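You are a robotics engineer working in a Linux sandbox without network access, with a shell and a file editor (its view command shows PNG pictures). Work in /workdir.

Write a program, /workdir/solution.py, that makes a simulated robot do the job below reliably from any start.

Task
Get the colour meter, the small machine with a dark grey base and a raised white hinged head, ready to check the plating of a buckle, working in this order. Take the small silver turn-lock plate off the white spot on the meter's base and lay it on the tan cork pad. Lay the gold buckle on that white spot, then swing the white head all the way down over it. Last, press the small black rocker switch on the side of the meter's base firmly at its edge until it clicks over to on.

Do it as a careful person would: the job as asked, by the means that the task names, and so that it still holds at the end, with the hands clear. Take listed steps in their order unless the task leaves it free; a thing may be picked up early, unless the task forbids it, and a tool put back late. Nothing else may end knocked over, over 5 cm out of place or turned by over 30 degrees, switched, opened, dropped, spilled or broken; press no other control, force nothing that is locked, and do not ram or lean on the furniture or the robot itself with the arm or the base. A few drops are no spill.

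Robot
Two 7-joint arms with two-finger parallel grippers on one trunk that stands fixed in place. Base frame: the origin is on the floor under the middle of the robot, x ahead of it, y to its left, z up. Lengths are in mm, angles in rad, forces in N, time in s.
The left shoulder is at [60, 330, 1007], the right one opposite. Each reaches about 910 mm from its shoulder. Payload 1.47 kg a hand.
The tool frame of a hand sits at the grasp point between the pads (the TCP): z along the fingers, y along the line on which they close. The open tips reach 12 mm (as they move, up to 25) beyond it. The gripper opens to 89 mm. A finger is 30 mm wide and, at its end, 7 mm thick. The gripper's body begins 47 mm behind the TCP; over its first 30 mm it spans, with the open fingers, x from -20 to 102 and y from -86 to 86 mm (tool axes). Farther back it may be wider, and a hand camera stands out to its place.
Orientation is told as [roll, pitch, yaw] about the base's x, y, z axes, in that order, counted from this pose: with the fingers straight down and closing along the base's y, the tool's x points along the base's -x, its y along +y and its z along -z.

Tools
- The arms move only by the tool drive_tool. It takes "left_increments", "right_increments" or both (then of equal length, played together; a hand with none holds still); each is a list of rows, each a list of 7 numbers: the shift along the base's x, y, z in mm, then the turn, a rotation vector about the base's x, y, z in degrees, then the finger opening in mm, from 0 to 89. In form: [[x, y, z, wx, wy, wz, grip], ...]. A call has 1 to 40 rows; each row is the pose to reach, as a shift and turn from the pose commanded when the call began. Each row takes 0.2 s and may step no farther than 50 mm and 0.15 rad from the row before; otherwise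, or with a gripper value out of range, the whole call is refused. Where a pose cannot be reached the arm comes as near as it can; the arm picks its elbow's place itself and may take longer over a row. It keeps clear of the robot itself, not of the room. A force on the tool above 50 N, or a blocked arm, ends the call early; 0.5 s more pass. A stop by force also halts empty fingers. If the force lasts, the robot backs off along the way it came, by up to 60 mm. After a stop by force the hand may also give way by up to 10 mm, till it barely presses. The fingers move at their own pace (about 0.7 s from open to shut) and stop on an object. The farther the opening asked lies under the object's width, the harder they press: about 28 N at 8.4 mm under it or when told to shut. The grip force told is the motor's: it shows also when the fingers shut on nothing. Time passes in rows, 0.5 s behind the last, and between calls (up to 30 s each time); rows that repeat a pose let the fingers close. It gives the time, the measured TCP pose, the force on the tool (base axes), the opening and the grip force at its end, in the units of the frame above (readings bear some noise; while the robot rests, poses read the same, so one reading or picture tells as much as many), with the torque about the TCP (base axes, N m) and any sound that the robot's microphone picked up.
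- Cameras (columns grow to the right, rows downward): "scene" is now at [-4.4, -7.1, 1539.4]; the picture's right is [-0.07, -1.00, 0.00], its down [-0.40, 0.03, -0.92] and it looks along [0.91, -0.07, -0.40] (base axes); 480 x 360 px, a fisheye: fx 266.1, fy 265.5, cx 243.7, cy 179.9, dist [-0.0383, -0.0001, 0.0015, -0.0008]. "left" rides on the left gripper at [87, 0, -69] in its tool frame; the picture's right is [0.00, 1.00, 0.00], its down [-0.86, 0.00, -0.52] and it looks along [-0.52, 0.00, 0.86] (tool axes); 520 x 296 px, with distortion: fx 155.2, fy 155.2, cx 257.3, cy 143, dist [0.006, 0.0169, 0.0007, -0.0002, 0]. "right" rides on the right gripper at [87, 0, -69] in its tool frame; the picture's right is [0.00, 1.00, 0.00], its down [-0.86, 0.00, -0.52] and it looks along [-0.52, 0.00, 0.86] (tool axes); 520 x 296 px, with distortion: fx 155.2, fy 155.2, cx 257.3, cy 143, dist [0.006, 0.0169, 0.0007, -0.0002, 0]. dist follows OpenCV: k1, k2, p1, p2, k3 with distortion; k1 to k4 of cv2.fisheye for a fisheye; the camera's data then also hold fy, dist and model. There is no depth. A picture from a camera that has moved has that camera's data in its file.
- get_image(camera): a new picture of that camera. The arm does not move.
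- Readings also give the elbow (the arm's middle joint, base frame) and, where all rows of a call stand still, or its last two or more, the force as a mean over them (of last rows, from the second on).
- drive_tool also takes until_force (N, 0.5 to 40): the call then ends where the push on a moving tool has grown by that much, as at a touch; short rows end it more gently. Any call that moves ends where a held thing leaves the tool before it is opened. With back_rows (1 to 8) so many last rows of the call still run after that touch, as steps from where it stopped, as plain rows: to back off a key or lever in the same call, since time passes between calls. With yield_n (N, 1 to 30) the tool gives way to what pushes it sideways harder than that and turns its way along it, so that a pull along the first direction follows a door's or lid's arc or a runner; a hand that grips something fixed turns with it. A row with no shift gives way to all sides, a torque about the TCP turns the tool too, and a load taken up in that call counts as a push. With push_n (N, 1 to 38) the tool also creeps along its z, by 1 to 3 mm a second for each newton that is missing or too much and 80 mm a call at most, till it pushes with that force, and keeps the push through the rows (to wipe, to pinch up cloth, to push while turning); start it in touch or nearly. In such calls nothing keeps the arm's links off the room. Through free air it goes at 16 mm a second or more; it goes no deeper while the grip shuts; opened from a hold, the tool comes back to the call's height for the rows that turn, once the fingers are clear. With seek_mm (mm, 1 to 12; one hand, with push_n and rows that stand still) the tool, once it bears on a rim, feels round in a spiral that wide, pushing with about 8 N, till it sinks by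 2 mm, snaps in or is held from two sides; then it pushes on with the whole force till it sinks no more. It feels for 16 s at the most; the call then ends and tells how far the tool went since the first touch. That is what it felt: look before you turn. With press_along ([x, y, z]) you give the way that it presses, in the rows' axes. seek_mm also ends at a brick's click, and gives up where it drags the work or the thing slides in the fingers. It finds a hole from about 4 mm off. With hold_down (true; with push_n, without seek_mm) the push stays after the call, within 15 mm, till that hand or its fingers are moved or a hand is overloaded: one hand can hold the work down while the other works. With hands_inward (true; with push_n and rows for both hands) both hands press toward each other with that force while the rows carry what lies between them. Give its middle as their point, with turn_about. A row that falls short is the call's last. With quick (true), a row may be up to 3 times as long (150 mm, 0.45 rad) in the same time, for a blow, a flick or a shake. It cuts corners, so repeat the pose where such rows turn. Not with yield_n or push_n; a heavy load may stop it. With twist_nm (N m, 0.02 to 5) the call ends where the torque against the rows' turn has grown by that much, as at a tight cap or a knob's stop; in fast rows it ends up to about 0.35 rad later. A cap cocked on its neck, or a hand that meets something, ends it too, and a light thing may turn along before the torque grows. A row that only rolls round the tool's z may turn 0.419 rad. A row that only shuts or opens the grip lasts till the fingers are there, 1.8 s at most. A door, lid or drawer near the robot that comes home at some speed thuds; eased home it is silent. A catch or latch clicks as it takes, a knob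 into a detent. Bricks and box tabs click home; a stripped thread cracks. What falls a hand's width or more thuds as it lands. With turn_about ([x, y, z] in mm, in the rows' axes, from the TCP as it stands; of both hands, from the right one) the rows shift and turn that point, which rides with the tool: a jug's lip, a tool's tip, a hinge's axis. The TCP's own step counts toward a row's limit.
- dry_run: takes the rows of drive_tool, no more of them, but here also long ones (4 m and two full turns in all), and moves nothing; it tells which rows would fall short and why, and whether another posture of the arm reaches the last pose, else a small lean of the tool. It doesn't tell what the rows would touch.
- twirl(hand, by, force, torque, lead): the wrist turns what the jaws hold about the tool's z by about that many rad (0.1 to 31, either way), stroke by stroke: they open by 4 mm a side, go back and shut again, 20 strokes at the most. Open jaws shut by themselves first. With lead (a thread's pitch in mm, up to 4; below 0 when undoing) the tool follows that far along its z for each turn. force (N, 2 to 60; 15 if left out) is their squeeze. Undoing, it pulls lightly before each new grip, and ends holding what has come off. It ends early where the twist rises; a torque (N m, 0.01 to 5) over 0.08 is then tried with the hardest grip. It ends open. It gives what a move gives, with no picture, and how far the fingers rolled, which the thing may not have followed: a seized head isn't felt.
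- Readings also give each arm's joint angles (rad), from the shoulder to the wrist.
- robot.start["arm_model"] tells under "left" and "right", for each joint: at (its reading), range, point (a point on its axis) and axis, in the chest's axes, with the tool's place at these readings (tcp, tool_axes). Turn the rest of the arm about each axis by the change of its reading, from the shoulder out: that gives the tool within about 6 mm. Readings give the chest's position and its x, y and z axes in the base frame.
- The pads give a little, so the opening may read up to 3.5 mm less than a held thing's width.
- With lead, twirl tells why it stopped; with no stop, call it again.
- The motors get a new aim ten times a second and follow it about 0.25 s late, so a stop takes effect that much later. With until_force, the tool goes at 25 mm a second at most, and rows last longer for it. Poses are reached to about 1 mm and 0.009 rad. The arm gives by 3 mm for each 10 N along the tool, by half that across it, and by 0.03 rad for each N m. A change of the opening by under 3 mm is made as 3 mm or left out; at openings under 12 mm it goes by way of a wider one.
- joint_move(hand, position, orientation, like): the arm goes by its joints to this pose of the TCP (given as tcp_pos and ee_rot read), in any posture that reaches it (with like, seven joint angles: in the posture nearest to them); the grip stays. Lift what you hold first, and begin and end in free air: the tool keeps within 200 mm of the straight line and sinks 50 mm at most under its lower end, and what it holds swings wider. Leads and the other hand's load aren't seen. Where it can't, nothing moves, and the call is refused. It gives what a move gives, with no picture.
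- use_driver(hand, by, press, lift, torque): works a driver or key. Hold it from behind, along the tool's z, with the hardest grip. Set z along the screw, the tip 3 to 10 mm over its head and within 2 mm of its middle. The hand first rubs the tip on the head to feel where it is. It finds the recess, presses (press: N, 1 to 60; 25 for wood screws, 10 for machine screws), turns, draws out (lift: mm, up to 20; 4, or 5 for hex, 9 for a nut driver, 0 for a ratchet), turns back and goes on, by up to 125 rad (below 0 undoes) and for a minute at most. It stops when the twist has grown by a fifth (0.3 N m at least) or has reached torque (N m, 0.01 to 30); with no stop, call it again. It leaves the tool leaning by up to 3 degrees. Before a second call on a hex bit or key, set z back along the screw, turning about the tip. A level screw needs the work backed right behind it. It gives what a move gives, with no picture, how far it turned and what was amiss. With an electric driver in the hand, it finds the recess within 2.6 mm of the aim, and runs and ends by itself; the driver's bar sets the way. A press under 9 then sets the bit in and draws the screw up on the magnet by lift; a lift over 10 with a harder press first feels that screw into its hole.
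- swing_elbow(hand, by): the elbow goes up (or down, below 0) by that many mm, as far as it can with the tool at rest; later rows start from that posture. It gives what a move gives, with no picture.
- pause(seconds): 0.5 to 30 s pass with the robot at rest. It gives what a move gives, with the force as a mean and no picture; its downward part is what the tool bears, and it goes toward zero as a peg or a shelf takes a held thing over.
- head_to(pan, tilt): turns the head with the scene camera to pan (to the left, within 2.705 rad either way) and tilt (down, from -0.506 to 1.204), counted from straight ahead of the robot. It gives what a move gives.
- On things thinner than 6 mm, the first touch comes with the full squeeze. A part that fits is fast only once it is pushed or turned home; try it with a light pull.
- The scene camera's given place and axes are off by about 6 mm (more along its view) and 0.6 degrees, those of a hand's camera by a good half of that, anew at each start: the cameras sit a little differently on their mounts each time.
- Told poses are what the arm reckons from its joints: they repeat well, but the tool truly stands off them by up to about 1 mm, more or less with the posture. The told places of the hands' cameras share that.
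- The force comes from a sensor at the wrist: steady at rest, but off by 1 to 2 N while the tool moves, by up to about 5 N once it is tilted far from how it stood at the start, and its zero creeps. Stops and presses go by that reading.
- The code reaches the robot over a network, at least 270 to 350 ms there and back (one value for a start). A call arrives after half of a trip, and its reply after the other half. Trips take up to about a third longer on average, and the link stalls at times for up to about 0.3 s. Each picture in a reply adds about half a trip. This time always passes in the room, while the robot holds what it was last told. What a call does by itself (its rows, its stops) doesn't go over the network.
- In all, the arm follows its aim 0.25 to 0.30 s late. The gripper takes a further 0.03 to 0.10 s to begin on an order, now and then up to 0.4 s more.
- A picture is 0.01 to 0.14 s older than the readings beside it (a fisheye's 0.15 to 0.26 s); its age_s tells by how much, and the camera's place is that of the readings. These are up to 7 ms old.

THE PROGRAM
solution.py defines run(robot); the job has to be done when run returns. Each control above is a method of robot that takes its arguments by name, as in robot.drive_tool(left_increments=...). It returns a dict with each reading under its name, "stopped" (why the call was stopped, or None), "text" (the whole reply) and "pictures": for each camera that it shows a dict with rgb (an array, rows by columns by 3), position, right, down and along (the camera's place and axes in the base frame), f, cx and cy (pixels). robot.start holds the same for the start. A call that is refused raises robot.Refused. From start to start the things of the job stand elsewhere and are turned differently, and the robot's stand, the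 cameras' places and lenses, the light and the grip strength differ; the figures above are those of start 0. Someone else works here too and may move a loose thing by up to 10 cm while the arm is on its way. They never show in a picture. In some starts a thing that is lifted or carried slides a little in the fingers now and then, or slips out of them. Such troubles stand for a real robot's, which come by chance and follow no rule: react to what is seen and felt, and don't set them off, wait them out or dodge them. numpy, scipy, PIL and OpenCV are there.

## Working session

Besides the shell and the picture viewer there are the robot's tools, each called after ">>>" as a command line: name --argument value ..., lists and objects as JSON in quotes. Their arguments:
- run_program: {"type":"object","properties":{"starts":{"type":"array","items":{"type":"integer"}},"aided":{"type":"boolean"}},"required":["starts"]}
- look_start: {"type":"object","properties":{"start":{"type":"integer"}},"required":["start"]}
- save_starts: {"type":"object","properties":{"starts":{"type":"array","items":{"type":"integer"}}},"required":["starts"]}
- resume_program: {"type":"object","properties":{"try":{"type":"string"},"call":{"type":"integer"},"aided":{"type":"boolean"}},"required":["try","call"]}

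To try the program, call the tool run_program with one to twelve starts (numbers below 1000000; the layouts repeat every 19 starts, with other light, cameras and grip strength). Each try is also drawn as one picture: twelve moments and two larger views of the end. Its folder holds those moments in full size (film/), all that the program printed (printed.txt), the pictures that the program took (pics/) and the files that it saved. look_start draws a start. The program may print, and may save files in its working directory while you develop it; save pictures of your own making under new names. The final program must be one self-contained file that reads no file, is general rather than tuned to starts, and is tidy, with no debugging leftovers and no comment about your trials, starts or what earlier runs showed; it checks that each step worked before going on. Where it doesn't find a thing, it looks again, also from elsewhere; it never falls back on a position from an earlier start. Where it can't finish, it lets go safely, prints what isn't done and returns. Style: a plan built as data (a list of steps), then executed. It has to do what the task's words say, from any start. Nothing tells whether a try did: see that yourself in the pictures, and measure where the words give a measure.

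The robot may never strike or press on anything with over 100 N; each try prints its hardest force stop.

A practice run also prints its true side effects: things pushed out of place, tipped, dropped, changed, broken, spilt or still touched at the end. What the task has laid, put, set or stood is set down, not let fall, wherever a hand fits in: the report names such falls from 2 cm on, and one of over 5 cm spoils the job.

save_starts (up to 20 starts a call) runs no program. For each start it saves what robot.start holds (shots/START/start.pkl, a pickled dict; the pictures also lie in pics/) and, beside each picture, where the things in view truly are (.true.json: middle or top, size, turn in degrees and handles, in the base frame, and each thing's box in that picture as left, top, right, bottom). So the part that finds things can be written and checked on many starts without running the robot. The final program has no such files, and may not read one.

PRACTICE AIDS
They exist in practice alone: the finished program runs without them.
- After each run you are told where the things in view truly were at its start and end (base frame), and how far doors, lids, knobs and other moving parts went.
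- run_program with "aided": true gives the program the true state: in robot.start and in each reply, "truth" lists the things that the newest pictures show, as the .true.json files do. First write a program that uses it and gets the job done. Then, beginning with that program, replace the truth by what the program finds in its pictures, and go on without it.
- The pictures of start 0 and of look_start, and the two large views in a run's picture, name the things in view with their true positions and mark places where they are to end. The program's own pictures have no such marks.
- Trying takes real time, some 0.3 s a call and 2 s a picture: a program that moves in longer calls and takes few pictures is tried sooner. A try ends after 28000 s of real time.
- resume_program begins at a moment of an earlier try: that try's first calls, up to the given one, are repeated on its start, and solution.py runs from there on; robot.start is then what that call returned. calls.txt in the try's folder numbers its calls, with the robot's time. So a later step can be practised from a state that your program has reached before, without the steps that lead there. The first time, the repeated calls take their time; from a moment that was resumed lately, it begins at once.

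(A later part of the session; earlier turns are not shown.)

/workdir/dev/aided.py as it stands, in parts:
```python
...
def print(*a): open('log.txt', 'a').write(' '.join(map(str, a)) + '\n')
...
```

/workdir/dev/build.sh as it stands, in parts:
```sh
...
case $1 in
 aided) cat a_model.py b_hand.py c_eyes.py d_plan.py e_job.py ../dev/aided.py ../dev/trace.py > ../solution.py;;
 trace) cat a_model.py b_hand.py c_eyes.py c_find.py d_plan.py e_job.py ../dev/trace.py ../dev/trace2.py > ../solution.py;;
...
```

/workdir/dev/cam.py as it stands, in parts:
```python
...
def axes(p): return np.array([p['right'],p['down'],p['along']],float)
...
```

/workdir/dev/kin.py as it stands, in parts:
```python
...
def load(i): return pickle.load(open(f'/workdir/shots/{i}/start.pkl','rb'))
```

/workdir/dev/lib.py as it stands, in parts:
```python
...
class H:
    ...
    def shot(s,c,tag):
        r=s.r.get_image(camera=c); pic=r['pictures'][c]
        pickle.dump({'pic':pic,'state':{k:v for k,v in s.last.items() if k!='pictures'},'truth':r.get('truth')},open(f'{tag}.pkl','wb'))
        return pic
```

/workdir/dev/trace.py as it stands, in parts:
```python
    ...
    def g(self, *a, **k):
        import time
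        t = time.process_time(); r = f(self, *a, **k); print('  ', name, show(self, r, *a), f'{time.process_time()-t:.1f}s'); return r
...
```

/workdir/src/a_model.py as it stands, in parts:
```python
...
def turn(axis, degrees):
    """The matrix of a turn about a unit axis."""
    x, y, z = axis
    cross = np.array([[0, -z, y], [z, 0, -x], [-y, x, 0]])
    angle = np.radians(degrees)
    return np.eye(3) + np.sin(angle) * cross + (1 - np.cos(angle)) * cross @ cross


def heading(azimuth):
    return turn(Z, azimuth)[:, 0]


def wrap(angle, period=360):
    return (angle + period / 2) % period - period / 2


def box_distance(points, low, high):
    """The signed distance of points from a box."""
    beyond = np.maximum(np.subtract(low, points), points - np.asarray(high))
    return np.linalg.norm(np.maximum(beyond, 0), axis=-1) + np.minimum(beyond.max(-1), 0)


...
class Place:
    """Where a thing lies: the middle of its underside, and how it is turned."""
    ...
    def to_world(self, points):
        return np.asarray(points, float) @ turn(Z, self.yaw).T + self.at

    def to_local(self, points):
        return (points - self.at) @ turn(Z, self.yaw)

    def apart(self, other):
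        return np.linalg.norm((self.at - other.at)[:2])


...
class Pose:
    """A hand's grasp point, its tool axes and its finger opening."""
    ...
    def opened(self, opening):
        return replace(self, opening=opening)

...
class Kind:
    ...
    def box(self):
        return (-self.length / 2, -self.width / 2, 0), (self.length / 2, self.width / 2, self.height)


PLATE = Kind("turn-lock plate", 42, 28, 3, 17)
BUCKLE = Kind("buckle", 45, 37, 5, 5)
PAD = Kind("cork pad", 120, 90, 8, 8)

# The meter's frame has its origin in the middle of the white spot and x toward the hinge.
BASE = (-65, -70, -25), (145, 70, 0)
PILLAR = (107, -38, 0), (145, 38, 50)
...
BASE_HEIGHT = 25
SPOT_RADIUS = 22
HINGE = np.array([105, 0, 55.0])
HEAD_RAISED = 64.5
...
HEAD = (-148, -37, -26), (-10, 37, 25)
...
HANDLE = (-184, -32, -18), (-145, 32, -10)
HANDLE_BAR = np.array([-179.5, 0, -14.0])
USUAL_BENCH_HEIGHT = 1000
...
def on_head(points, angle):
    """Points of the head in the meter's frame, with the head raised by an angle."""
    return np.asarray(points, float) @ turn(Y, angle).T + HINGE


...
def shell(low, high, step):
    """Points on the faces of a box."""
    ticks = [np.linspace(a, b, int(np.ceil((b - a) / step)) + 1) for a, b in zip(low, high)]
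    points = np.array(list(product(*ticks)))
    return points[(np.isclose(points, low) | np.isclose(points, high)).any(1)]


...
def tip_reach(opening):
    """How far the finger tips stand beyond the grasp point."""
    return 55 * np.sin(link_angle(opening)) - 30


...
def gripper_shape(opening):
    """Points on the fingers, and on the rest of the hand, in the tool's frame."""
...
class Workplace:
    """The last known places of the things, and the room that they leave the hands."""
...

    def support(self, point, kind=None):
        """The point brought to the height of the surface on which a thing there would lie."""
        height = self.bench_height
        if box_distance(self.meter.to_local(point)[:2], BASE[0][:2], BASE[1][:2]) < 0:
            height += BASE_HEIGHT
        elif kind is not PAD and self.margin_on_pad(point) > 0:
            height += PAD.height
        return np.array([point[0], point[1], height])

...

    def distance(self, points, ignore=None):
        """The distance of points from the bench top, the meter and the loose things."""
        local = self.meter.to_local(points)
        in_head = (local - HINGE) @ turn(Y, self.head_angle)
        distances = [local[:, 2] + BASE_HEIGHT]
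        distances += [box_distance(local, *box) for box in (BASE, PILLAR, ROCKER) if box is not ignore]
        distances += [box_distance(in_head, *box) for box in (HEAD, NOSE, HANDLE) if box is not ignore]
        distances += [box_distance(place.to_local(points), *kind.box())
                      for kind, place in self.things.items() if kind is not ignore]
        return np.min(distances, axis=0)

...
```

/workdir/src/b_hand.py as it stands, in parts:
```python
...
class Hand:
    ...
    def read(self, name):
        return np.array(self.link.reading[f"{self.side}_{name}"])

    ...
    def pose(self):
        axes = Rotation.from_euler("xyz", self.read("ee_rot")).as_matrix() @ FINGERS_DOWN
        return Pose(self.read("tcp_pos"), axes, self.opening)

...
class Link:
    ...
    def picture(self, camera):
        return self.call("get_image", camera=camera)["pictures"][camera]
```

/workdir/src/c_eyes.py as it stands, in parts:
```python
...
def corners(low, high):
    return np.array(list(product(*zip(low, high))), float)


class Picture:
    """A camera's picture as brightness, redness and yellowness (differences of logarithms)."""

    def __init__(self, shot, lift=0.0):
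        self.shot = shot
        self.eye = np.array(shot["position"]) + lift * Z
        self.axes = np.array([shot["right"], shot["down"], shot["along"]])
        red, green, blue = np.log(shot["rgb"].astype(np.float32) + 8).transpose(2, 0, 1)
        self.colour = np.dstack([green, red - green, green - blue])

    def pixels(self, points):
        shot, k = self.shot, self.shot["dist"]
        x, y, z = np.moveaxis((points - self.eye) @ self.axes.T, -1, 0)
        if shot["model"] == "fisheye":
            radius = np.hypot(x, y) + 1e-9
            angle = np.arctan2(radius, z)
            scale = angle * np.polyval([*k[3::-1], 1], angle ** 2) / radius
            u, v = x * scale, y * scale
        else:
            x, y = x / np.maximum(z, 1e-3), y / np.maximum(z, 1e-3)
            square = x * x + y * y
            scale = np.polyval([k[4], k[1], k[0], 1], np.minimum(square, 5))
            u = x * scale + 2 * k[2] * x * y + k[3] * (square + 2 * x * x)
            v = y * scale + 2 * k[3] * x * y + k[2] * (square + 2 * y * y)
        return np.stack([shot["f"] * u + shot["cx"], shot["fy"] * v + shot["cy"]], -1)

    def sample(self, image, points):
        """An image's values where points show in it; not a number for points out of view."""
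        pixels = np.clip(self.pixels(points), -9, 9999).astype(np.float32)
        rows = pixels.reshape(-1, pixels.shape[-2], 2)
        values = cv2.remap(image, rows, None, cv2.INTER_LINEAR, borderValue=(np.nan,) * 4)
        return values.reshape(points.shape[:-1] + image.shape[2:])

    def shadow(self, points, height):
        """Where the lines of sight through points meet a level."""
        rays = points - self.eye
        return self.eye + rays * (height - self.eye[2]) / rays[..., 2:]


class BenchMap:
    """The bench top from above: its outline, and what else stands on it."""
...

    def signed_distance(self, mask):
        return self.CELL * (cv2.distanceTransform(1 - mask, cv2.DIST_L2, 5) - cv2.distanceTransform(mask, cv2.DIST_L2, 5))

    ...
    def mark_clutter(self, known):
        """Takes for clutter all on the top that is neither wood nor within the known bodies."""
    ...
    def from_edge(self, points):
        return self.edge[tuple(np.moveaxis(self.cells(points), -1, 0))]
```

View /workdir/pics/z.png

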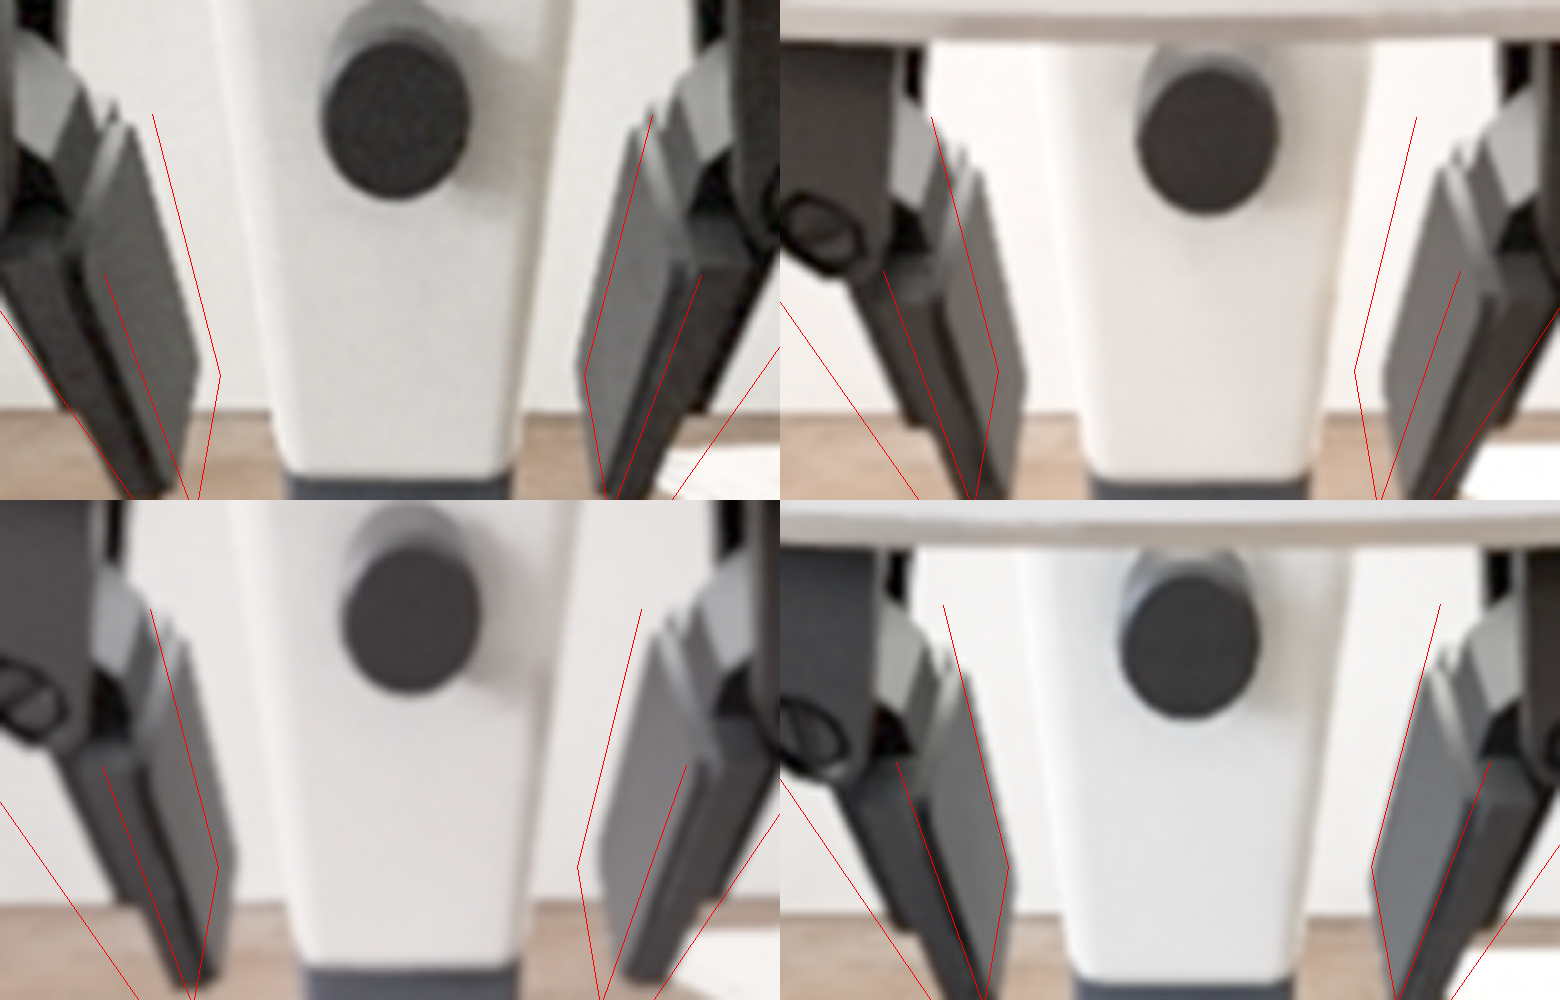

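```bash
cd /workdir/src && python - <<'E'
s=open('c_eyes.py').read()
a=s.index('class Picture:'); b=s.index('    def pixels(self, points):')
s=s[:a]+'''def ramp(values, low, high):
    return np.clip((values - low) / (high - low), 0, 1)


class Picture:
    """A camera's picture, with maps of its edges and of the colours that matter."""

    def __init__(self, shot, eye_shift=0.0):
        self.shot = shot
        self.eye = np.array(shot["position"]) + eye_shift
        self.axes = np.array([shot["right"], shot["down"], shot["along"]])
        rgb = shot["rgb"].astype(np.float32)
        red, green, blue = np.log(rgb + 8).transpose(2, 0, 1)
        self.colour = np.dstack([green, red - green, green - blue])
        self.maps = {"edges": self.edge_map(rgb), "black": ramp(green, 4.3, 3.7)}

    @staticmethod
    def edge_map(rgb):
        """Each pixel's edge as a vector: twice its normal's angle, and a strength below 1."""
        rgb = cv2.GaussianBlur(rgb, (0, 0), 0.6)
        du, dv = (cv2.Scharr(rgb, -1, *order) / 32 for order in ((1, 0), (0, 1)))
        tensor = np.dstack([(du * du - dv * dv).mean(2), (2 * du * dv).mean(2), (du * du + dv * dv).mean(2)])
        tensor = cv2.GaussianBlur(tensor, (0, 0), 0.6)
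        contrast = np.sqrt(tensor[..., 2:]) + 1e-3
        return tensor[..., :2] / (contrast * (contrast + 8))

    def map_colours(self, wood):
        """Maps the colours by how they differ from the bench's wood, which cancels the light's cast."""
        light, red, yellow = (cv2.GaussianBlur(self.colour, (0, 0), 0.6) - wood.astype(np.float32)).transpose(2, 0, 1)
        grey = ramp(red + yellow, -0.1, -0.3)
        self.maps.update(
            grey=grey * ramp(light, 0.5, 0.3),
            white=grey * ramp(light, 0.1, 0.4),
            gold=ramp(yellow - red, 0.05, 0.35) * ramp(yellow, -0.05, 0.1),
            cork=ramp(yellow - red, 0.05, 0.15) * ramp(yellow, -0.03, 0.04) * ramp(red, 0.16, 0.06),
            shine=np.clip(3 * (light - cv2.medianBlur(light.copy(), 5)), -1, 1))

    def blank(self, points, radius):
        """Leaves out of all maps what is hidden behind the points."""
        mask = np.zeros(self.colour.shape[:2], np.uint8)
        depths = (points - self.eye) @ self.axes[2]
        for pixel, depth in zip(self.pixels(points[depths > 25]), depths[depths > 25]):
            cv2.circle(mask, tuple(pixel.astype(int).tolist()), int(radius * self.shot["f"] / depth) + 1, 1, -1)
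        for image in (self.colour, *self.maps.values()):
            image[mask > 0] = np.nan

'''+s[b:]
open('c_eyes.py','w').write(s)
E
cat > c_find.py <<'E'


# ---------------------------------------------------------------- patterns

@dataclass(frozen=True)
class Cue:
    """Points of a thing at which one of a picture's maps should be strong (or weak, by the weight)."""
    map: str
    weight: float
    points: np.ndarray
    directions: np.ndarray = None

    def placed(self, place):
        directions = None if self.directions is None else self.directions @ turn(Z, place.yaw).T
        return replace(self, points=place.to_world(self.points), directions=directions)


def along(line, spacing):
    """Evenly spaced points on a line of straight pieces, and its direction at each."""
    line = np.asarray(line, float)
    pieces = np.diff(line, axis=0)
    run = np.r_[0, np.cumsum(np.linalg.norm(pieces, axis=1))]
    count = max(int(run[-1] / spacing), 2)
    stations = (np.arange(count) + 0.5) * run[-1] / count
    piece = np.searchsorted(run, stations) - 1
    directions = pieces[piece] / np.diff(run)[piece, None]
    return line[piece] + directions * (stations - run[piece])[:, None], directions


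def edge_cue(weight, lines, spacing):
    return Cue("edges", weight, *map(np.vstack, zip(*(along(line, spacing) for line in lines))))


def rectangle(length, width, z, x=0):
    return np.array([(x + a * length / 2, b * width / 2, z) for a, b in ((1, 1), (-1, 1), (-1, -1), (1, -1), (1, 1))])


def circle(radius):
    return np.array([SPOT_MIDDLE + radius * heading(a) for a in range(0, 361, 10)])


def outline(body, eye):
    """The closed line round a convex body as seen from the eye."""
    rays = body - eye
    ahead = rays.mean(0) / np.linalg.norm(rays.mean(0))
    side = np.cross(ahead, Z)
    flat = np.c_[rays @ side, rays @ np.cross(ahead, side)] / (rays @ ahead)[:, None]
    hull = cv2.convexHull(1000 * flat.astype(np.float32), returnPoints=False).ravel()
    return body[np.r_[hull, hull[0]]]


def beside(line, eye, offset, spacing):
    """Points that show just outside an outline, or inside it for an offset below zero."""
    points, directions = along(line, spacing)
    normals = np.cross(directions, points - eye)
    normals /= np.linalg.norm(normals, axis=1)[:, None]
    return points + offset * normals * np.sign(np.sum(normals * (points - points.mean(0))))


def rounded(box, radius):
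    """Points on a box with rounded edges."""
    ball = shell((-1, -1, -1), (1, 1, 1), 0.5)
    ball = radius * ball / np.linalg.norm(ball, axis=1)[:, None]
    return (corners(np.add(box[0], radius), np.subtract(box[1], radius))[:, None] + ball).reshape(-1, 3)


def blur_margin(eye):
    """An offset wide enough to clear a picture's blur, at the eye's distance."""
    return 2 + np.linalg.norm(eye) / 130


def meter_pattern(eye, head_angle):
    """The cues of the meter's base, pillar, label and spot that the head leaves in sight."""
    base, margin = outline(rounded(BASE, BASE_ROUNDING), eye), blur_margin(eye)
    label = [(BASE[0][0] - 0.5, y, z - 12.5) for y, z, _ in rectangle(50, 21, 0)]
    pillar = [(PILLAR[0][0], y, z) for y, z in ((-38, 35), (-38, 0), (38, 0), (38, 35))]
    cues = [edge_cue(0.35, [base], 8), edge_cue(0.15, [circle(SPOT_RADIUS)], 5),
            edge_cue(0.15, [label], 5), edge_cue(0.15, [pillar], 6),
            Cue("grey", 0.3, beside(base, eye, -margin, 10)), Cue("grey", -0.3, beside(base, eye, margin, 10)),
            Cue("white", 0.1, circle(SPOT_RADIUS - 6)), Cue("white", -0.1, circle(SPOT_RADIUS + 14))]
    seen = []
    for cue in cues:
        rays = np.linspace(cue.points, eye, 40)[2:]
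        in_head = (rays - HINGE) @ turn(Y, head_angle)
        free = np.minimum(box_distance(in_head, *HEAD), box_distance(rays, *PILLAR)).min(0) > 0
        if free.sum() > 3:
            seen.append(Cue(cue.map, cue.weight, cue.points[free], None if cue.directions is None else cue.directions[free]))
    return seen


def head_pattern(eye, angle):
    """The cues of the white head and its black handle, raised by an angle."""
    body = on_head(corners(*HEAD), angle)
    line = outline(body, eye)
    bar = on_head([HANDLE_BAR + y * Y for y in (-22, 22)], angle)
    return [edge_cue(0.4, [line], 10), Cue("white", 0.3, beside(line, eye, -8, 10)),
            Cue("black", 0.3, along(bar, 4)[0])]


def pad_pattern(eye):
    line, margin = outline(corners(*PAD.box()), eye), blur_margin(eye)
    return [edge_cue(0.3, [line], 12), Cue("cork", 0.4, beside(line, eye, -margin, 12)),
            Cue("cork", 0.3, along(rectangle(70, 40, PAD.height), 20)[0]),
            Cue("cork", -0.7, beside(line, eye, margin, 12))]


def buckle_pattern(eye):
    frame = rectangle(BUCKLE.length - 4, BUCKLE.width - 4, BUCKLE.height / 2)
    line = outline(rounded(BUCKLE.box(), 2.4), eye)
    holes = np.array(list(product((-10, 0, 10), (-7, 7), [BUCKLE.height / 2])))
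    return [edge_cue(0.3, [line], 6), Cue("gold", 1.0, along(frame, 5)[0]), Cue("gold", -0.3, holes),
            Cue("gold", -1.0, beside(line, eye, blur_margin(eye), 6))]


def plate_pattern(eye):
    rim = rectangle(PLATE.length - 1, PLATE.width - 1, 2)
    sides = [rim[i:i + 2] for i in range(4)]
    near = [side for side in sides if side.mean(0)[:2] @ (eye - side.mean(0))[:2] > 0.3 * np.hypot(*eye[:2]) * np.hypot(*side.mean(0)[:2])]
    knob = outline(corners(*KNOB), eye)
    crest = [(x, 0, PLATE.height - 0.7) for x in (KNOB[0][0], KNOB[1][0])]
    around = outline(corners(*PLATE.box()), eye)
    return [edge_cue(0.8, sides, 4.5), edge_cue(0.5, [knob], 4),
            Cue("shine", 0.25, edge_cue(0, near or sides, 4).points + 0.5 * Z), Cue("shine", 0.25, along(crest, 4)[0]),
            Cue("edges", -0.3, beside(around, eye, blur_margin(eye) + 2, 8), along(around, 8)[1])]


def finger_pattern(pose):
    """The cues of the two finger tips' outlines, in the base frame."""
    half, tip = pose.opening / 2, tip_reach(pose.opening)
    line = np.array([(-15, 0, -34), (-15, 0, 0), (15, 0, 0), (15, 5.5, 0), (15, 5.5, -11), (15, 8, -12), (15, 8, -32)])
    lines = [((line + (0, half, tip)) * (1, side, 1)) @ pose.axes.T + pose.at for side in (-1, 1)]
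    inside = [(np.array([(x, half + y, tip - z) for x, y in ((15, 3), (0, 0)) for z in (5, 15, 25)]) * (1, side, 1))
              @ pose.axes.T + pose.at for side in (-1, 1)]
    ends = [line[2:4] for line in lines]
    return [edge_cue(0.8, lines, 2), edge_cue(0.2, ends, 1), Cue("black", 0.3, np.vstack(inside))]


def agreement(picture, cues, shifts):
    """How well a picture bears out the cues, for each of several shifts of them."""
    total = np.zeros(len(shifts))
    for cue in cues:
        points = cue.points + shifts[:, None]
        values = picture.sample(picture.maps[cue.map], points)
        if cue.directions is not None:
            u, v = np.moveaxis(picture.pixels(points + cue.directions) - picture.pixels(points), -1, 0)
            values = (values[..., 0] * (v * v - u * u) - values[..., 1] * 2 * u * v) / (u * u + v * v + 1e-9)
        in_view = np.isfinite(values).sum(1)
        total += cue.weight * np.nansum(values, 1) / np.maximum(in_view, 0.75 * len(cue.points))
    return total


def climb(merit, steps):
    """The nearest peak of a function of small changes, and its height."""
    simplex = np.vstack([np.zeros(len(steps)), np.eye(len(steps))])
    peak = minimize(lambda change: -merit(change * steps), simplex[0], method="Nelder-Mead",
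                    options=dict(initial_simplex=simplex, xatol=0.05, fatol=1e-3))
    return peak.x * steps, -peak.fun


def search(picture, pattern, points, yaws, count=3):
    """The places, among all the points and yaws, that fit a pattern best and lie apart."""
    scores = np.zeros((len(yaws), len(points)))
    tiles = np.unique(points[:, :2] // 150, axis=0, return_inverse=True)[1].ravel()
    for (row, yaw), tile in product(enumerate(yaws), np.unique(tiles)):
        middle = Place(points[tiles == tile].mean(0), yaw)
        cues = [cue.placed(middle) for cue in pattern(middle.to_local(picture.eye))]
        scores[row, tiles == tile] = agreement(picture, cues, points[tiles == tile] - middle.at)
    places = []
    for _ in range(count):
        row, column = np.unravel_index(np.argmax(scores), scores.shape)
        places.append(Place(points[column], yaws[row]))
        alike = np.abs(wrap(np.subtract(yaws, yaws[row]), 180)) < 40
        scores[np.ix_(alike, np.linalg.norm(points - points[column], axis=1) < 15)] = -np.inf
    return places


def refine(picture, pattern, place, free_height=False):
    """The place near a given one that fits a pattern best, and how well it fits."""
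    for size in (2.0, 1.0):
        cues, sight = pattern(place.to_local(picture.eye)), place.at - picture.eye
        ways = np.array([X, Y, sight / np.linalg.norm(sight) * 2 * free_height])

        def changed(change):
            return Place(place.at + change[:3] @ ways, place.yaw + change[3])

        change, score = climb(lambda change: agreement(picture, [cue.placed(changed(change)) for cue in cues], np.zeros((1, 3)))[0],
                              size * np.array([1, 1, 1, 1 if free_height else 3]))
        place = changed(change)
    return place, score


def best_fit(picture, pattern, points, yaws, free_height=False):
    if not len(points):
        return None, -np.inf
    return max((refine(picture, pattern, place, free_height) for place in search(picture, pattern, points, yaws)),
               key=lambda fit: fit[1])


def disc(middle, radius, spacing):
    ticks = np.arange(-(radius // spacing), radius // spacing + 1) * spacing
    return middle + np.array([(x, y, 0) for x, y in product(ticks, ticks) if np.hypot(x, y) <= radius])
E
python - <<'E'
s=open('/workdir/src/a_model.py').read()
s=s.replace("""# The meter's frame has its origin in the middle of the white spot and x toward the hinge.
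""","""KNOB = (-12, -2.5, 9), (12, 2.5, 17)

# The meter's frame has its origin on top of the base, under the lowered head's nose; x is toward the hinge.
""").replace("""SPOT_RADIUS = 22
""","""BASE_ROUNDING = 6
SPOT_MIDDLE = np.array([-5, 0, 0.5])
SPOT_RADIUS = 21
""").replace('''PAD = Kind("cork pad", 120, 90, 8, 8)

KNOB''','''PAD = Kind("cork pad", 120, 90, 8, 8)
KNOB''')
open('/workdir/src/a_model.py','w').write(s)
E
cat > ../dev/ev.py <<'E'
import glob,pickle,time,sys,types,numpy as np,cv2
np.set_printoptions(precision=2,suppress=True,linewidth=200)
src=''.join(open('/workdir/src/'+f).read() for f in('a_model.py','b_hand.py','c_eyes.py','c_find.py','d_plan.py','e_job.py'))
s=types.ModuleType('s'); sys.modules['s']=s; exec(compile(src,'all','exec'),s.__dict__)
from scipy.spatial.transform import Rotation as Rot
def L(f):
    d=pickle.load(open(f,'rb')); d['T']={t['name']:t for t in d.get('truth') or []}; d['f']=f.split('runs/')[-1]
    st=d['state']; p=d['pic']
    if p['model']!='fisheye':
        d['side']=h=min(('left','right'),key=lambda h:abs(np.linalg.norm(np.array(st[h+'_tcp_pos'])-p['position'])-111))
        d['pose']=s.Pose(np.array(st[h+'_tcp_pos']),Rot.from_euler('xyz',st[h+'_ee_rot']).as_matrix()@s.FINGERS_DOWN,st[h+'_width'])
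    return d
def place(t): return s.Place(np.array([*t['centre'][:2],t['foot_top_z'][0]]),t['yaw'])
def meter(d): return s.Place(np.array(d['T']['colour meter stage']['top']),0.)
def draw(P,cues,c,r,k=5):
    uv=P.pixels(c[None])[0]; im=cv2.resize(cv2.getRectSubPix(np.ascontiguousarray(P.shot['rgb'][...,::-1]),(2*r,int(1.4*r)),tuple(map(float,uv))),None,fx=k,fy=k,interpolation=cv2.INTER_CUBIC)
    for cue in cues:
        for q in (P.pixels(cue.points)-uv+[r,int(1.4*r)/2])*k: cv2.circle(im,tuple(map(int,q)),1,(0,0,255) if cue.map=='edges' else (0,255,0) if cue.weight>0 else (255,0,0),-1)
    return im[::-1,::-1] if P.shot['model']!='fisheye' else im
def sheet(o,n):
    while len(o)%n: o.append(o[0]*0)
    cv2.imwrite('/workdir/pics/z.png',np.vstack([np.hstack(o[i:i+n]) for i in range(0,len(o),n)]))
E
cat > ../dev/t1.py <<'E'
from ev import *
E=[];o=[]
for f in sorted(glob.glob('../runs/013_*/0[28]_meter.pkl')+glob.glob('../runs/010_*/[rl][13].pkl')):
    if f.endswith(('r3.pkl','l1.pkl')): continue
    d=L(f); P=s.Picture(d['pic']); pose=d['pose']; M=meter(d)
    cues=s.finger_pattern(pose); g=np.array(list(s.product(np.arange(-7,7.1,1.4),repeat=3)))
    b=g[np.argmax(s.agreement(P,cues,g))]; c,sc=s.climb(lambda c:s.agreement(P,cues,(b+c)[None])[0],np.ones(3)); sh=b+c
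    o.append(draw(P,[s.replace(c,points=c.points+sh) for c in cues],pose.at,55,3))
    w=np.nanmedian(P.sample(P.colour,M.to_world([(x,y,-25) for x in range(-100,100,20) for y in(-130,-100,100,130)])),0)
    P.map_colours(w); P.blank(np.vstack(s.gripper_shape(60))@pose.axes.T+pose.at+sh,6)
    t=time.time(); m,ms=s.best_fit(P,lambda e:s.meter_pattern(e,64),s.disc(M.at+[7,5,0],24,3),[0],True)
    e=(m.at-M.at)@pose.axes; E.append([*(sh@pose.axes),*e])
    print(d['f'][4:],sh@pose.axes,round(sc,2),'meter',e,round(m.yaw,1),round(ms,2),'res',(m.at-M.at-sh),round(time.time()-t,1))
E=np.array(E); print(E.mean(0),E.std(0),(E[:,3:]-E[:,:3]).std(0)); sheet(o[:16],4)
E
cd ../dev; python t1.py | tail -24
```

```text
start25/r1.pkl [ 3.58 -1.09 -5.08] 0.89 meter [ 2.7  -1.86 -2.04] -0.8 0.75 res [ 2.59 -0.55 -1.9 ] 0.4
start26/l3.pkl [ 2.6   2.53 -0.85] 0.85 meter [0.03 2.38 3.01] -0.2 0.79 res [ 4.32 -0.13 -1.69] 0.5
start26/r1.pkl [ 4.9  -3.24 -5.98] 0.87 meter [ 6.01 -2.72 -1.01] -0.3 0.74 res [ 2.04  0.7  -4.64] 0.4
start27/l3.pkl [ 4.98  1.95 -3.91] 0.87 meter [4.24 0.68 0.12] -0.3 0.75 res [ 2.93 -1.26 -2.88] 0.5
start27/r1.pkl [-0.45  2.   -2.29] 0.87 meter [-1.41  1.69  1.87] -0.0 0.74 res [ 3.27 -0.06 -2.76] 0.4
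start28/l3.pkl [ 6.9  -5.44 -3.68] 0.83 meter [ 4.72 -6.54 -1.34] -0.3 0.77 res [ 3.12 -1.1  -0.68] 0.4
start28/r1.pkl [-0.7   0.04 -1.33] 0.85 meter [-2.13  0.07  1.47] -0.5 0.78 res [ 2.83  0.29 -1.36] 0.5
start19/02_meter.pkl [ 1.51  2.35 -5.45] 0.88 meter [ 0.88  1.61 -1.18] -0.5 0.74 res [ 2.95 -0.76 -3.15] 0.4
start19/08_meter.pkl [ 5.72  1.27 -6.2 ] 0.87 meter [ 4.89 -1.11 -2.09] -0.4 0.85 res [ 3.04 -2.38 -2.89] 0.5
start20/02_meter.pkl [ 3.82  1.39 -5.64] 0.91 meter [ 1.52  1.28 -1.17] -0.3 0.76 res [ 4.43 -0.1  -2.36] 0.4
start20/08_meter.pkl [ 3.16 -0.59 -7.72] 0.94 meter [ 1.36 -1.25 -3.46] -0.2 0.85 res [ 3.92 -0.64 -2.47] 0.4
start21/02_meter.pkl [ 0.36 -4.49 -0.14] 0.83 meter [-0.6  -5.9   4.94] -0.0 0.76 res [ 3.69 -1.41 -3.62] 0.4
start21/08_meter.pkl [ 6.28  2.26 -6.95] 0.87 meter [ 4.29  1.5  -2.99] -0.2 0.86 res [ 3.9  -0.75 -2.1 ] 0.4
start22/02_meter.pkl [-1.99 -3.06 -2.22] 0.82 meter [-5.27 -4.45  1.81] -0.2 0.74 res [ 5.   -1.39 -1.42] 0.4
start22/08_meter.pkl [ 2.54 -0.4  -8.32] 0.83 meter [ 0.82 -1.55 -3.75] -0.3 0.85 res [ 4.02 -1.17 -2.75] 0.4
start23/02_meter.pkl [ 0.01  3.89 -3.81] 0.86 meter [-2.28  3.33  0.4 ] -0.2 0.74 res [ 4.3  -0.55 -2.12] 0.4
start23/08_meter.pkl [-3.67 -1.16 -0.66] 0.85 meter [-6.72 -1.42  3.2 ] -0.3 0.89 res [ 4.71 -0.27 -1.43] 0.5
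start24/02_meter.pkl [ 2.89 -3.88 -4.2 ] 0.83 meter [ 2.26 -3.73  0.45] -0.4 0.78 res [ 3.16  0.19 -3.46] 0.5
start24/08_meter.pkl [-0.06 -3.64 -0.22] 0.82 meter [-1.34 -2.11  6.07] 0.0 0.86 res [ 4.65  1.54 -4.42] 0.4
start25/02_meter.pkl [ 3.65 -0.89 -5.27] 0.85 meter [ 2.19 -1.2  -1.79] -0.5 0.75 res [ 3.19 -0.3  -2.01] 0.4
start25/08_meter.pkl [-0.65 -0.47  2.03] 0.82 meter [-1.89 -0.77  5.83] -0.2 0.88 res [ 3.2  -0.34 -2.39] 0.4
start26/02_meter.pkl [ 4.94 -3.55 -6.32] 0.87 meter [ 5.42 -2.27 -0.53] -0.3 0.72 res [ 2.47  2.   -5.02] 0.4
start26/08_meter.pkl [ 2.    2.44 -2.14] 0.83 meter [-0.21  2.14  2.53] -0.1 0.91 res [ 4.5  -0.29 -2.54] 0.4
[ 2.11 -0.54 -3.79  0.63 -1.09  0.38] [2.76 2.6  2.83 3.2  2.53 2.9 ] [0.92 0.85 0.85]
```

View /workdir/pics/z.png

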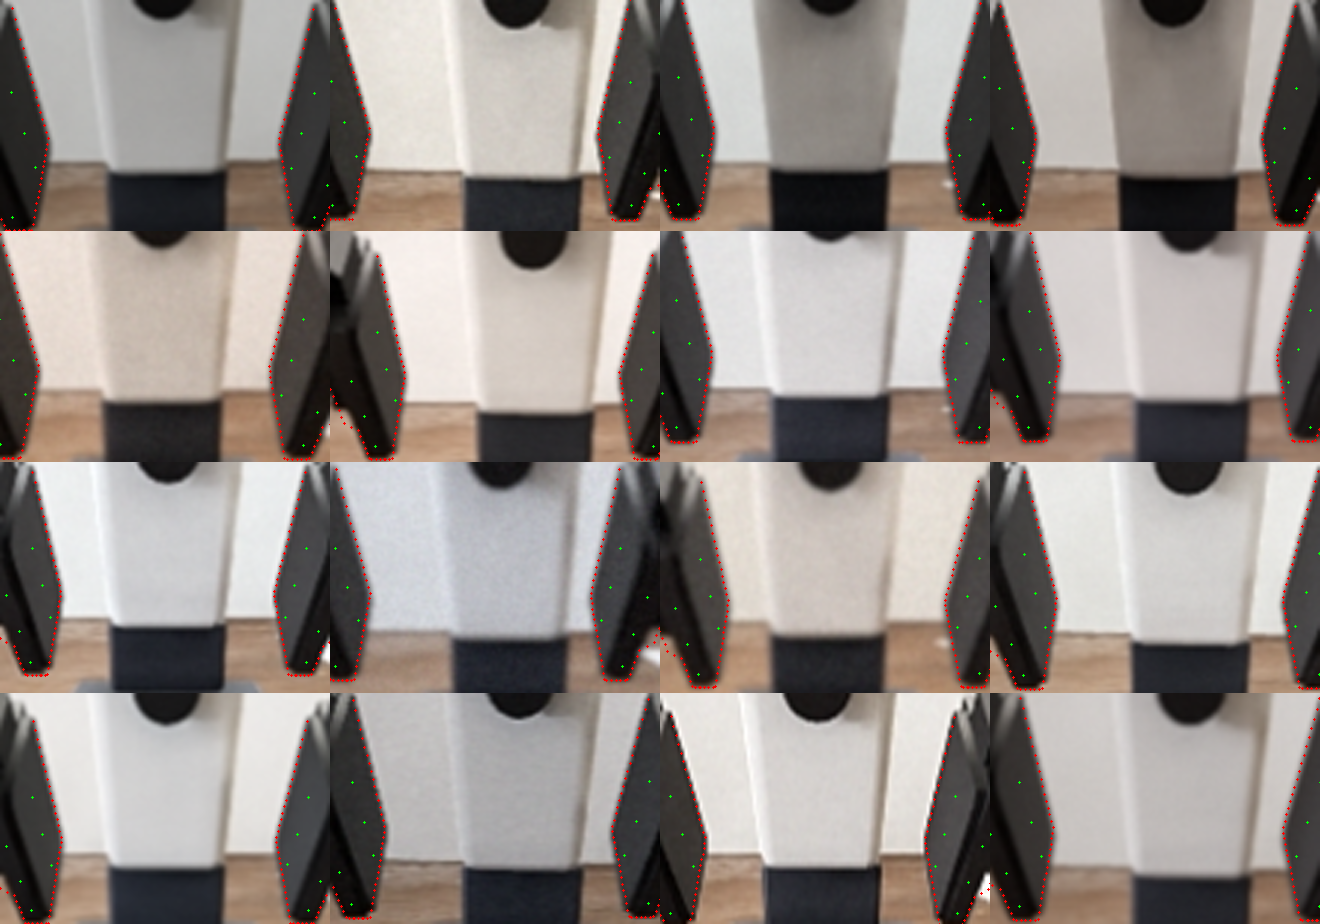

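```bash
cd /workdir/src && python - <<'E'
s=open('c_find.py').read()
s=s.replace("half, tip = pose.opening / 2, tip_reach(pose.opening)","half, tip = pose.opening / 2 + 1.3, tip_reach(pose.opening) - 1")
s=s.replace("(15, 5.5, 0), (15, 5.5, -11), (15, 8, -12), (15, 8, -32)])","(15, 5.7, 0), (15, 5.7, -11), (15, 8, -12), (15, 8, -32)])")
s+='''

# ---------------------------------------------------------------- seeing

class Eyes:
    """Takes pictures and keeps the workplace up to date with what they show."""
    PATTERNS = {PLATE: plate_pattern, BUCKLE: buckle_pattern, PAD: pad_pattern}
    SURE = {PLATE: 0.6, BUCKLE: 0.45, PAD: 0.55}
    SURE_FROM_AFAR = {PLATE: 9, BUCKLE: 0.2, PAD: 0.5}
    SURE_OF_METER = 0.55
    SURE_OF_FINGERS = 0.7

    def __init__(self, link, workplace):
        self.link, self.workplace = link, workplace
        self.mount_errors = {}
        self.overview = None

    def survey(self):
        """Maps the bench in a picture of the scene camera; tells whether the meter is in it."""
        workplace = self.workplace
        picture = self.overview = Picture(self.link.picture("scene"))
        height = workplace.bench_height if workplace.meter else USUAL_BENCH_HEIGHT
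        bench_map = BenchMap(picture, height)
        picture.map_colours(bench_map.wood)
        points = bench_map.points_on_top(2) + BASE_HEIGHT * Z
        points = points[picture.sample(picture.maps["grey"], points[None] + 60 * X)[0] > 0.3]
        meter, score = best_fit(picture, self.meter_pattern, points, np.arange(-60, 61, 12))
        self.score = score
        if score < 0.4:
            return False
        workplace.meter, workplace.bench_map = meter, bench_map
        head = on_head(np.vstack([corners(*HEAD), corners(*HANDLE)]), workplace.head_angle)
        bench_map.mark_clutter([meter.to_world(corners(*BASE)), meter.to_world(np.vstack([corners(*PILLAR), head]))])
        return True

    def spot_from_afar(self, kinds):
        """Those of the things that the last survey shows; their rough places are noted."""
        workplace, picture, found = self.workplace, self.overview, set()
        for kind in kinds & {PAD, BUCKLE}:
            points = workplace.support(workplace.bench_map.points_on_top(1), kind)
            colour = cv2.dilate(picture.maps["cork" if kind is PAD else "gold"], np.ones((5, 5)))
            points = points[np.concatenate([picture.sample(colour, part[None])[0] for part in np.array_split(points, 4)]) > 0.3]
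            place, score = best_fit(picture, self.PATTERNS[kind], points, np.arange(0, 180, 15))
            self.score = score
            if score > self.SURE_FROM_AFAR[kind]:
                workplace.things[kind] = place
                found.add(kind)
        return found

    def meter_pattern(self, eye):
        return meter_pattern(eye, self.workplace.head_angle)

    def take(self, hand):
        """A picture of a hand's camera, set right by where the fingers show in it, without the fingers."""
        shot, pose = self.link.picture(hand.side), hand.pose.opened(float(hand.read("width")))
        if hand.side not in self.mount_errors and pose.opening > 50:
            self.find_mount_error(hand.side, Picture(shot), pose)
        picture = Picture(shot, pose.axes @ self.mount_errors.get(hand.side, np.zeros(3)))
        picture.map_colours(self.wood_in(picture))
        fingers, rest = gripper_shape(round(pose.opening))
        picture.blank(np.vstack([fingers * (0.7, 1, 0.8), rest]) @ pose.axes.T + pose.at, 6)
        return picture

    def find_mount_error(self, side, picture, pose):
        cues = finger_pattern(pose)
        shifts = np.array(list(product(np.arange(-9, 9.1, 1.5), repeat=3)))
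        rough = shifts[np.argmax(agreement(picture, cues, shifts))]
        change, score = climb(lambda change: agreement(picture, cues, (rough + change)[None])[0], np.ones(3))
        if score > self.SURE_OF_FINGERS:
            self.mount_errors[side] = -(rough + change) @ pose.axes

    def wood_in(self, picture):
        """The colour of the bare bench top near the camera."""
        bench_map = self.workplace.bench_map
        points = bench_map.points_on_top(3)
        colours = picture.sample(picture.colour, points[None])[0]
        brown = (np.abs(colours[:, 1:] - bench_map.wood[1:]) < 0.15).all(1) & (colours[:, 0] > 4)
        nearest = np.argsort(np.linalg.norm(points[brown] - picture.eye, axis=1))[:400]
        return np.median(colours[brown][nearest], axis=0) if brown.any() else bench_map.wood

    def see_meter(self, hand):
        """Tells whether a hand's camera shows the meter, and notes its place."""
        picture, workplace = self.take(hand), self.workplace
        for radius, yaws in ((27, [0]), (130, np.arange(-30, 31, 10))):
            meter, score = best_fit(picture, self.meter_pattern, disc(workplace.meter.at, radius, 4.5),
                                    workplace.meter.yaw + np.array(yaws), free_height=True)
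            self.score = score
            if score > self.SURE_OF_METER:
                workplace.move_meter(meter)
                return True
        return False

    def see(self, hand, kind, near=None):
        """Tells whether a hand's camera shows a thing near a point or its last place, and notes where."""
        workplace = self.workplace
        if near is None and kind not in workplace.things:
            return False
        picture = self.take(hand)
        near = workplace.things[kind].at if near is None else near
        points = workplace.support(disc(near, 135, 8 if kind is PAD else 3), kind)
        in_range = np.linalg.norm(points - picture.eye, axis=1) < 420
        points = points[in_range & (workplace.bench_map.from_edge(points) > -15) & picture.shows(points)]
        place, score = best_fit(picture, self.PATTERNS[kind], points, np.arange(0, 180, 15))
        self.score = score
        if score > self.SURE[kind]:
            workplace.things[kind] = place
        return score > self.SURE[kind]

    def see_head(self, hand):
        """Notes by how much the head is raised."""
        picture, meter = self.take(hand), self.workplace.meter
        angles = np.arange(0, 66, 0.5)
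        scores = [agreement(picture, [cue.placed(meter) for cue in head_pattern(meter.to_local(picture.eye), angle)],
                            np.zeros((1, 3)))[0] for angle in angles]
        self.score = max(scores)
        self.workplace.head_angle = angles[np.argmax(scores)]
'''
open('c_find.py','w').write(s)
s=open('c_eyes.py').read()
s=s.replace('''    def shadow(self''','''    def shows(self, points):
        return np.isfinite(self.sample(self.colour, points[None])[0, :, 0])

    def shadow(self''')
s=s.replace('''    def signed_distance''','''    def points_on_top(self, every):
        return self.points(self.height)[::every, ::every][self.top[::every, ::every] > 0]

    def signed_distance''')
open('c_eyes.py','w').write(s)
s=open('a_model.py').read()
a=s.index('    def support(self'); b=s.index('    def distance(self')
s=s[:a]+'''    def move_meter(self, meter):
        """Notes the meter's place; the heights of all things go by it."""
        rise = (meter.at - self.meter.at) * Z
        self.things = {kind: replace(place, at=place.at + rise) for kind, place in self.things.items()}
        self.meter = meter

    def support(self, points, kind=None):
        """The points brought to the height of the surface on which a thing there would lie."""
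        on_base = box_distance(self.meter.to_local(points)[..., :2], BASE[0][:2], BASE[1][:2]) < 0
        on_pad = (self.margin_on_pad(points) > 0) & (kind is not PAD)
        heights = self.bench_height + np.maximum(on_base * BASE_HEIGHT, on_pad * PAD.height)
        return points * (1, 1, 0) + heights[..., None] * Z

    def margin_on_pad(self, points):
        if PAD not in self.things:
            return np.full(points.shape[:-1], -np.inf)
        low, high = PAD.box()
        return -box_distance(self.things[PAD].to_local(points)[..., :2], low[:2], high[:2])

'''+s[b:]
open('a_model.py','w').write(s)
E
cat > ../dev/t2.py <<'E'
from ev import *
import os
class FL:
    def picture(f,c): return f.d['pic']
class FH:
    holding=None
    def __init__(h,d): h.side=d['side']; h.pose=d['pose']
    def read(h,n): return h.pose.opening
def setup(run):
    w=s.Workplace(); l=FL(); e=s.Eyes(l,w)
    fs=sorted(glob.glob(run+'/[0-9][0-9]_*.pkl')) or [run+'/'+k+'.pkl' for k in 's0 r1 l3 r0 r2 r3 l0 l1 l2 l4'.split()]
    return w,l,e,fs
if __name__=='__main__':
  for run in sorted(sum((glob.glob('../runs/'+a) for a in sys.argv[1:]),[])):
    w,l,e,fs=setup(run); d=l.d=L(fs[0]); t=time.time(); ok=e.survey(); o=f"{run[8:]} meter {e.score:.2f} "
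    if ok:
        o+=f"{w.meter.at-meter(d).at} {w.meter.yaw:.0f}"
        for k in (s.PAD,s.BUCKLE):
            f=e.spot_from_afar({k}); o+=f" | {e.score:.2f}"
            if f: T=place(d['T'][k.name]); o+=f" {(w.things[k].at-T.at)[:2].round()} {s.wrap(w.things[k].yaw-T.yaw,180):.0f}"
    print(o,round(time.time()-t,1))
E
cd ../dev; python t1.py | tail -1; python t2.py '010_*' '014_*'
```

```text
[-0.83 -0.56  0.71  0.61 -1.1   0.41] [2.91 2.69 2.98 3.21 2.52 2.92] [0.85 0.87 0.85]
010_start19 meter 0.68 [ -0.2  -16.93   0.  ] -1 | 0.91 [  9. -26.] -0 | 0.40 [   94. -1228.] 15 4.9
010_start20 meter 0.65 [11.35  3.65  0.  ] -0 | 0.93 [15. -9.] 1 | 0.53 [16. 17.] 1 4.8
010_start21 meter 0.71 [20.95 -5.53  0.  ] 0 | 0.92 [33. -8.] 3 | 0.59 [17. -7.] 9 4.6
010_start22 meter 0.69 [7.44 1.4  0.  ] 0 | 0.89 [17. -4.] 2 | 0.40 [10.  3.] 4 5.1
010_start23 meter 0.67 [-2.72  4.34  0.  ] -0 | 0.91 [-1.  4.] 0 | 0.42 [-2.  5.] -73 5.0
010_start24 meter 0.67 [-0.75 -5.34  0.  ] -1 | 0.92 [ 3. -8.] 2 | 0.46 [ 2. -5.] 6 5.8
010_start25 meter 0.69 [2.95 6.52 0.  ] -0 | 0.89 [5. 7.] -0 | 0.40 [1. 5.] 5 4.8
010_start26 meter 0.66 [2.13 7.76 0.  ] 0 | 0.91 [3. 7.] -0 | 0.40 [ 3. 11.] -3 5.4
010_start27 meter 0.68 [-10.92  -3.38   0.  ] 0 | 0.90 [-11.  -1.] 0 | 0.41 [ -9. -11.] -5 5.7
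010_start28 meter 0.67 [4.91 9.19 0.  ] 0 | 0.91 [8. 9.] 0 | 0.55 [10. 15.] -89 5.0
014_start29 meter 0.64 [20.41  4.87  0.  ] -0 | 0.92 [23.  1.] 0 | 0.44 [24. 11.] 8 5.3
014_start30 meter 0.67 [-6.62  7.73  0.  ] -0 | 0.90 [-4.  7.] -0 | 0.46 [-6.  8.] -2 5.0
014_start31 meter 0.67 [5.54 4.99 0.  ] 1 | 0.88 [16.  5.] 2 | 0.49 [2. 1.] 5 4.7
014_start32 meter 0.67 [16.99 18.03  0.  ] 1 | 0.92 [26. 16.] 1 | 0.41 [  -69. -1115.] -18 5.1
```

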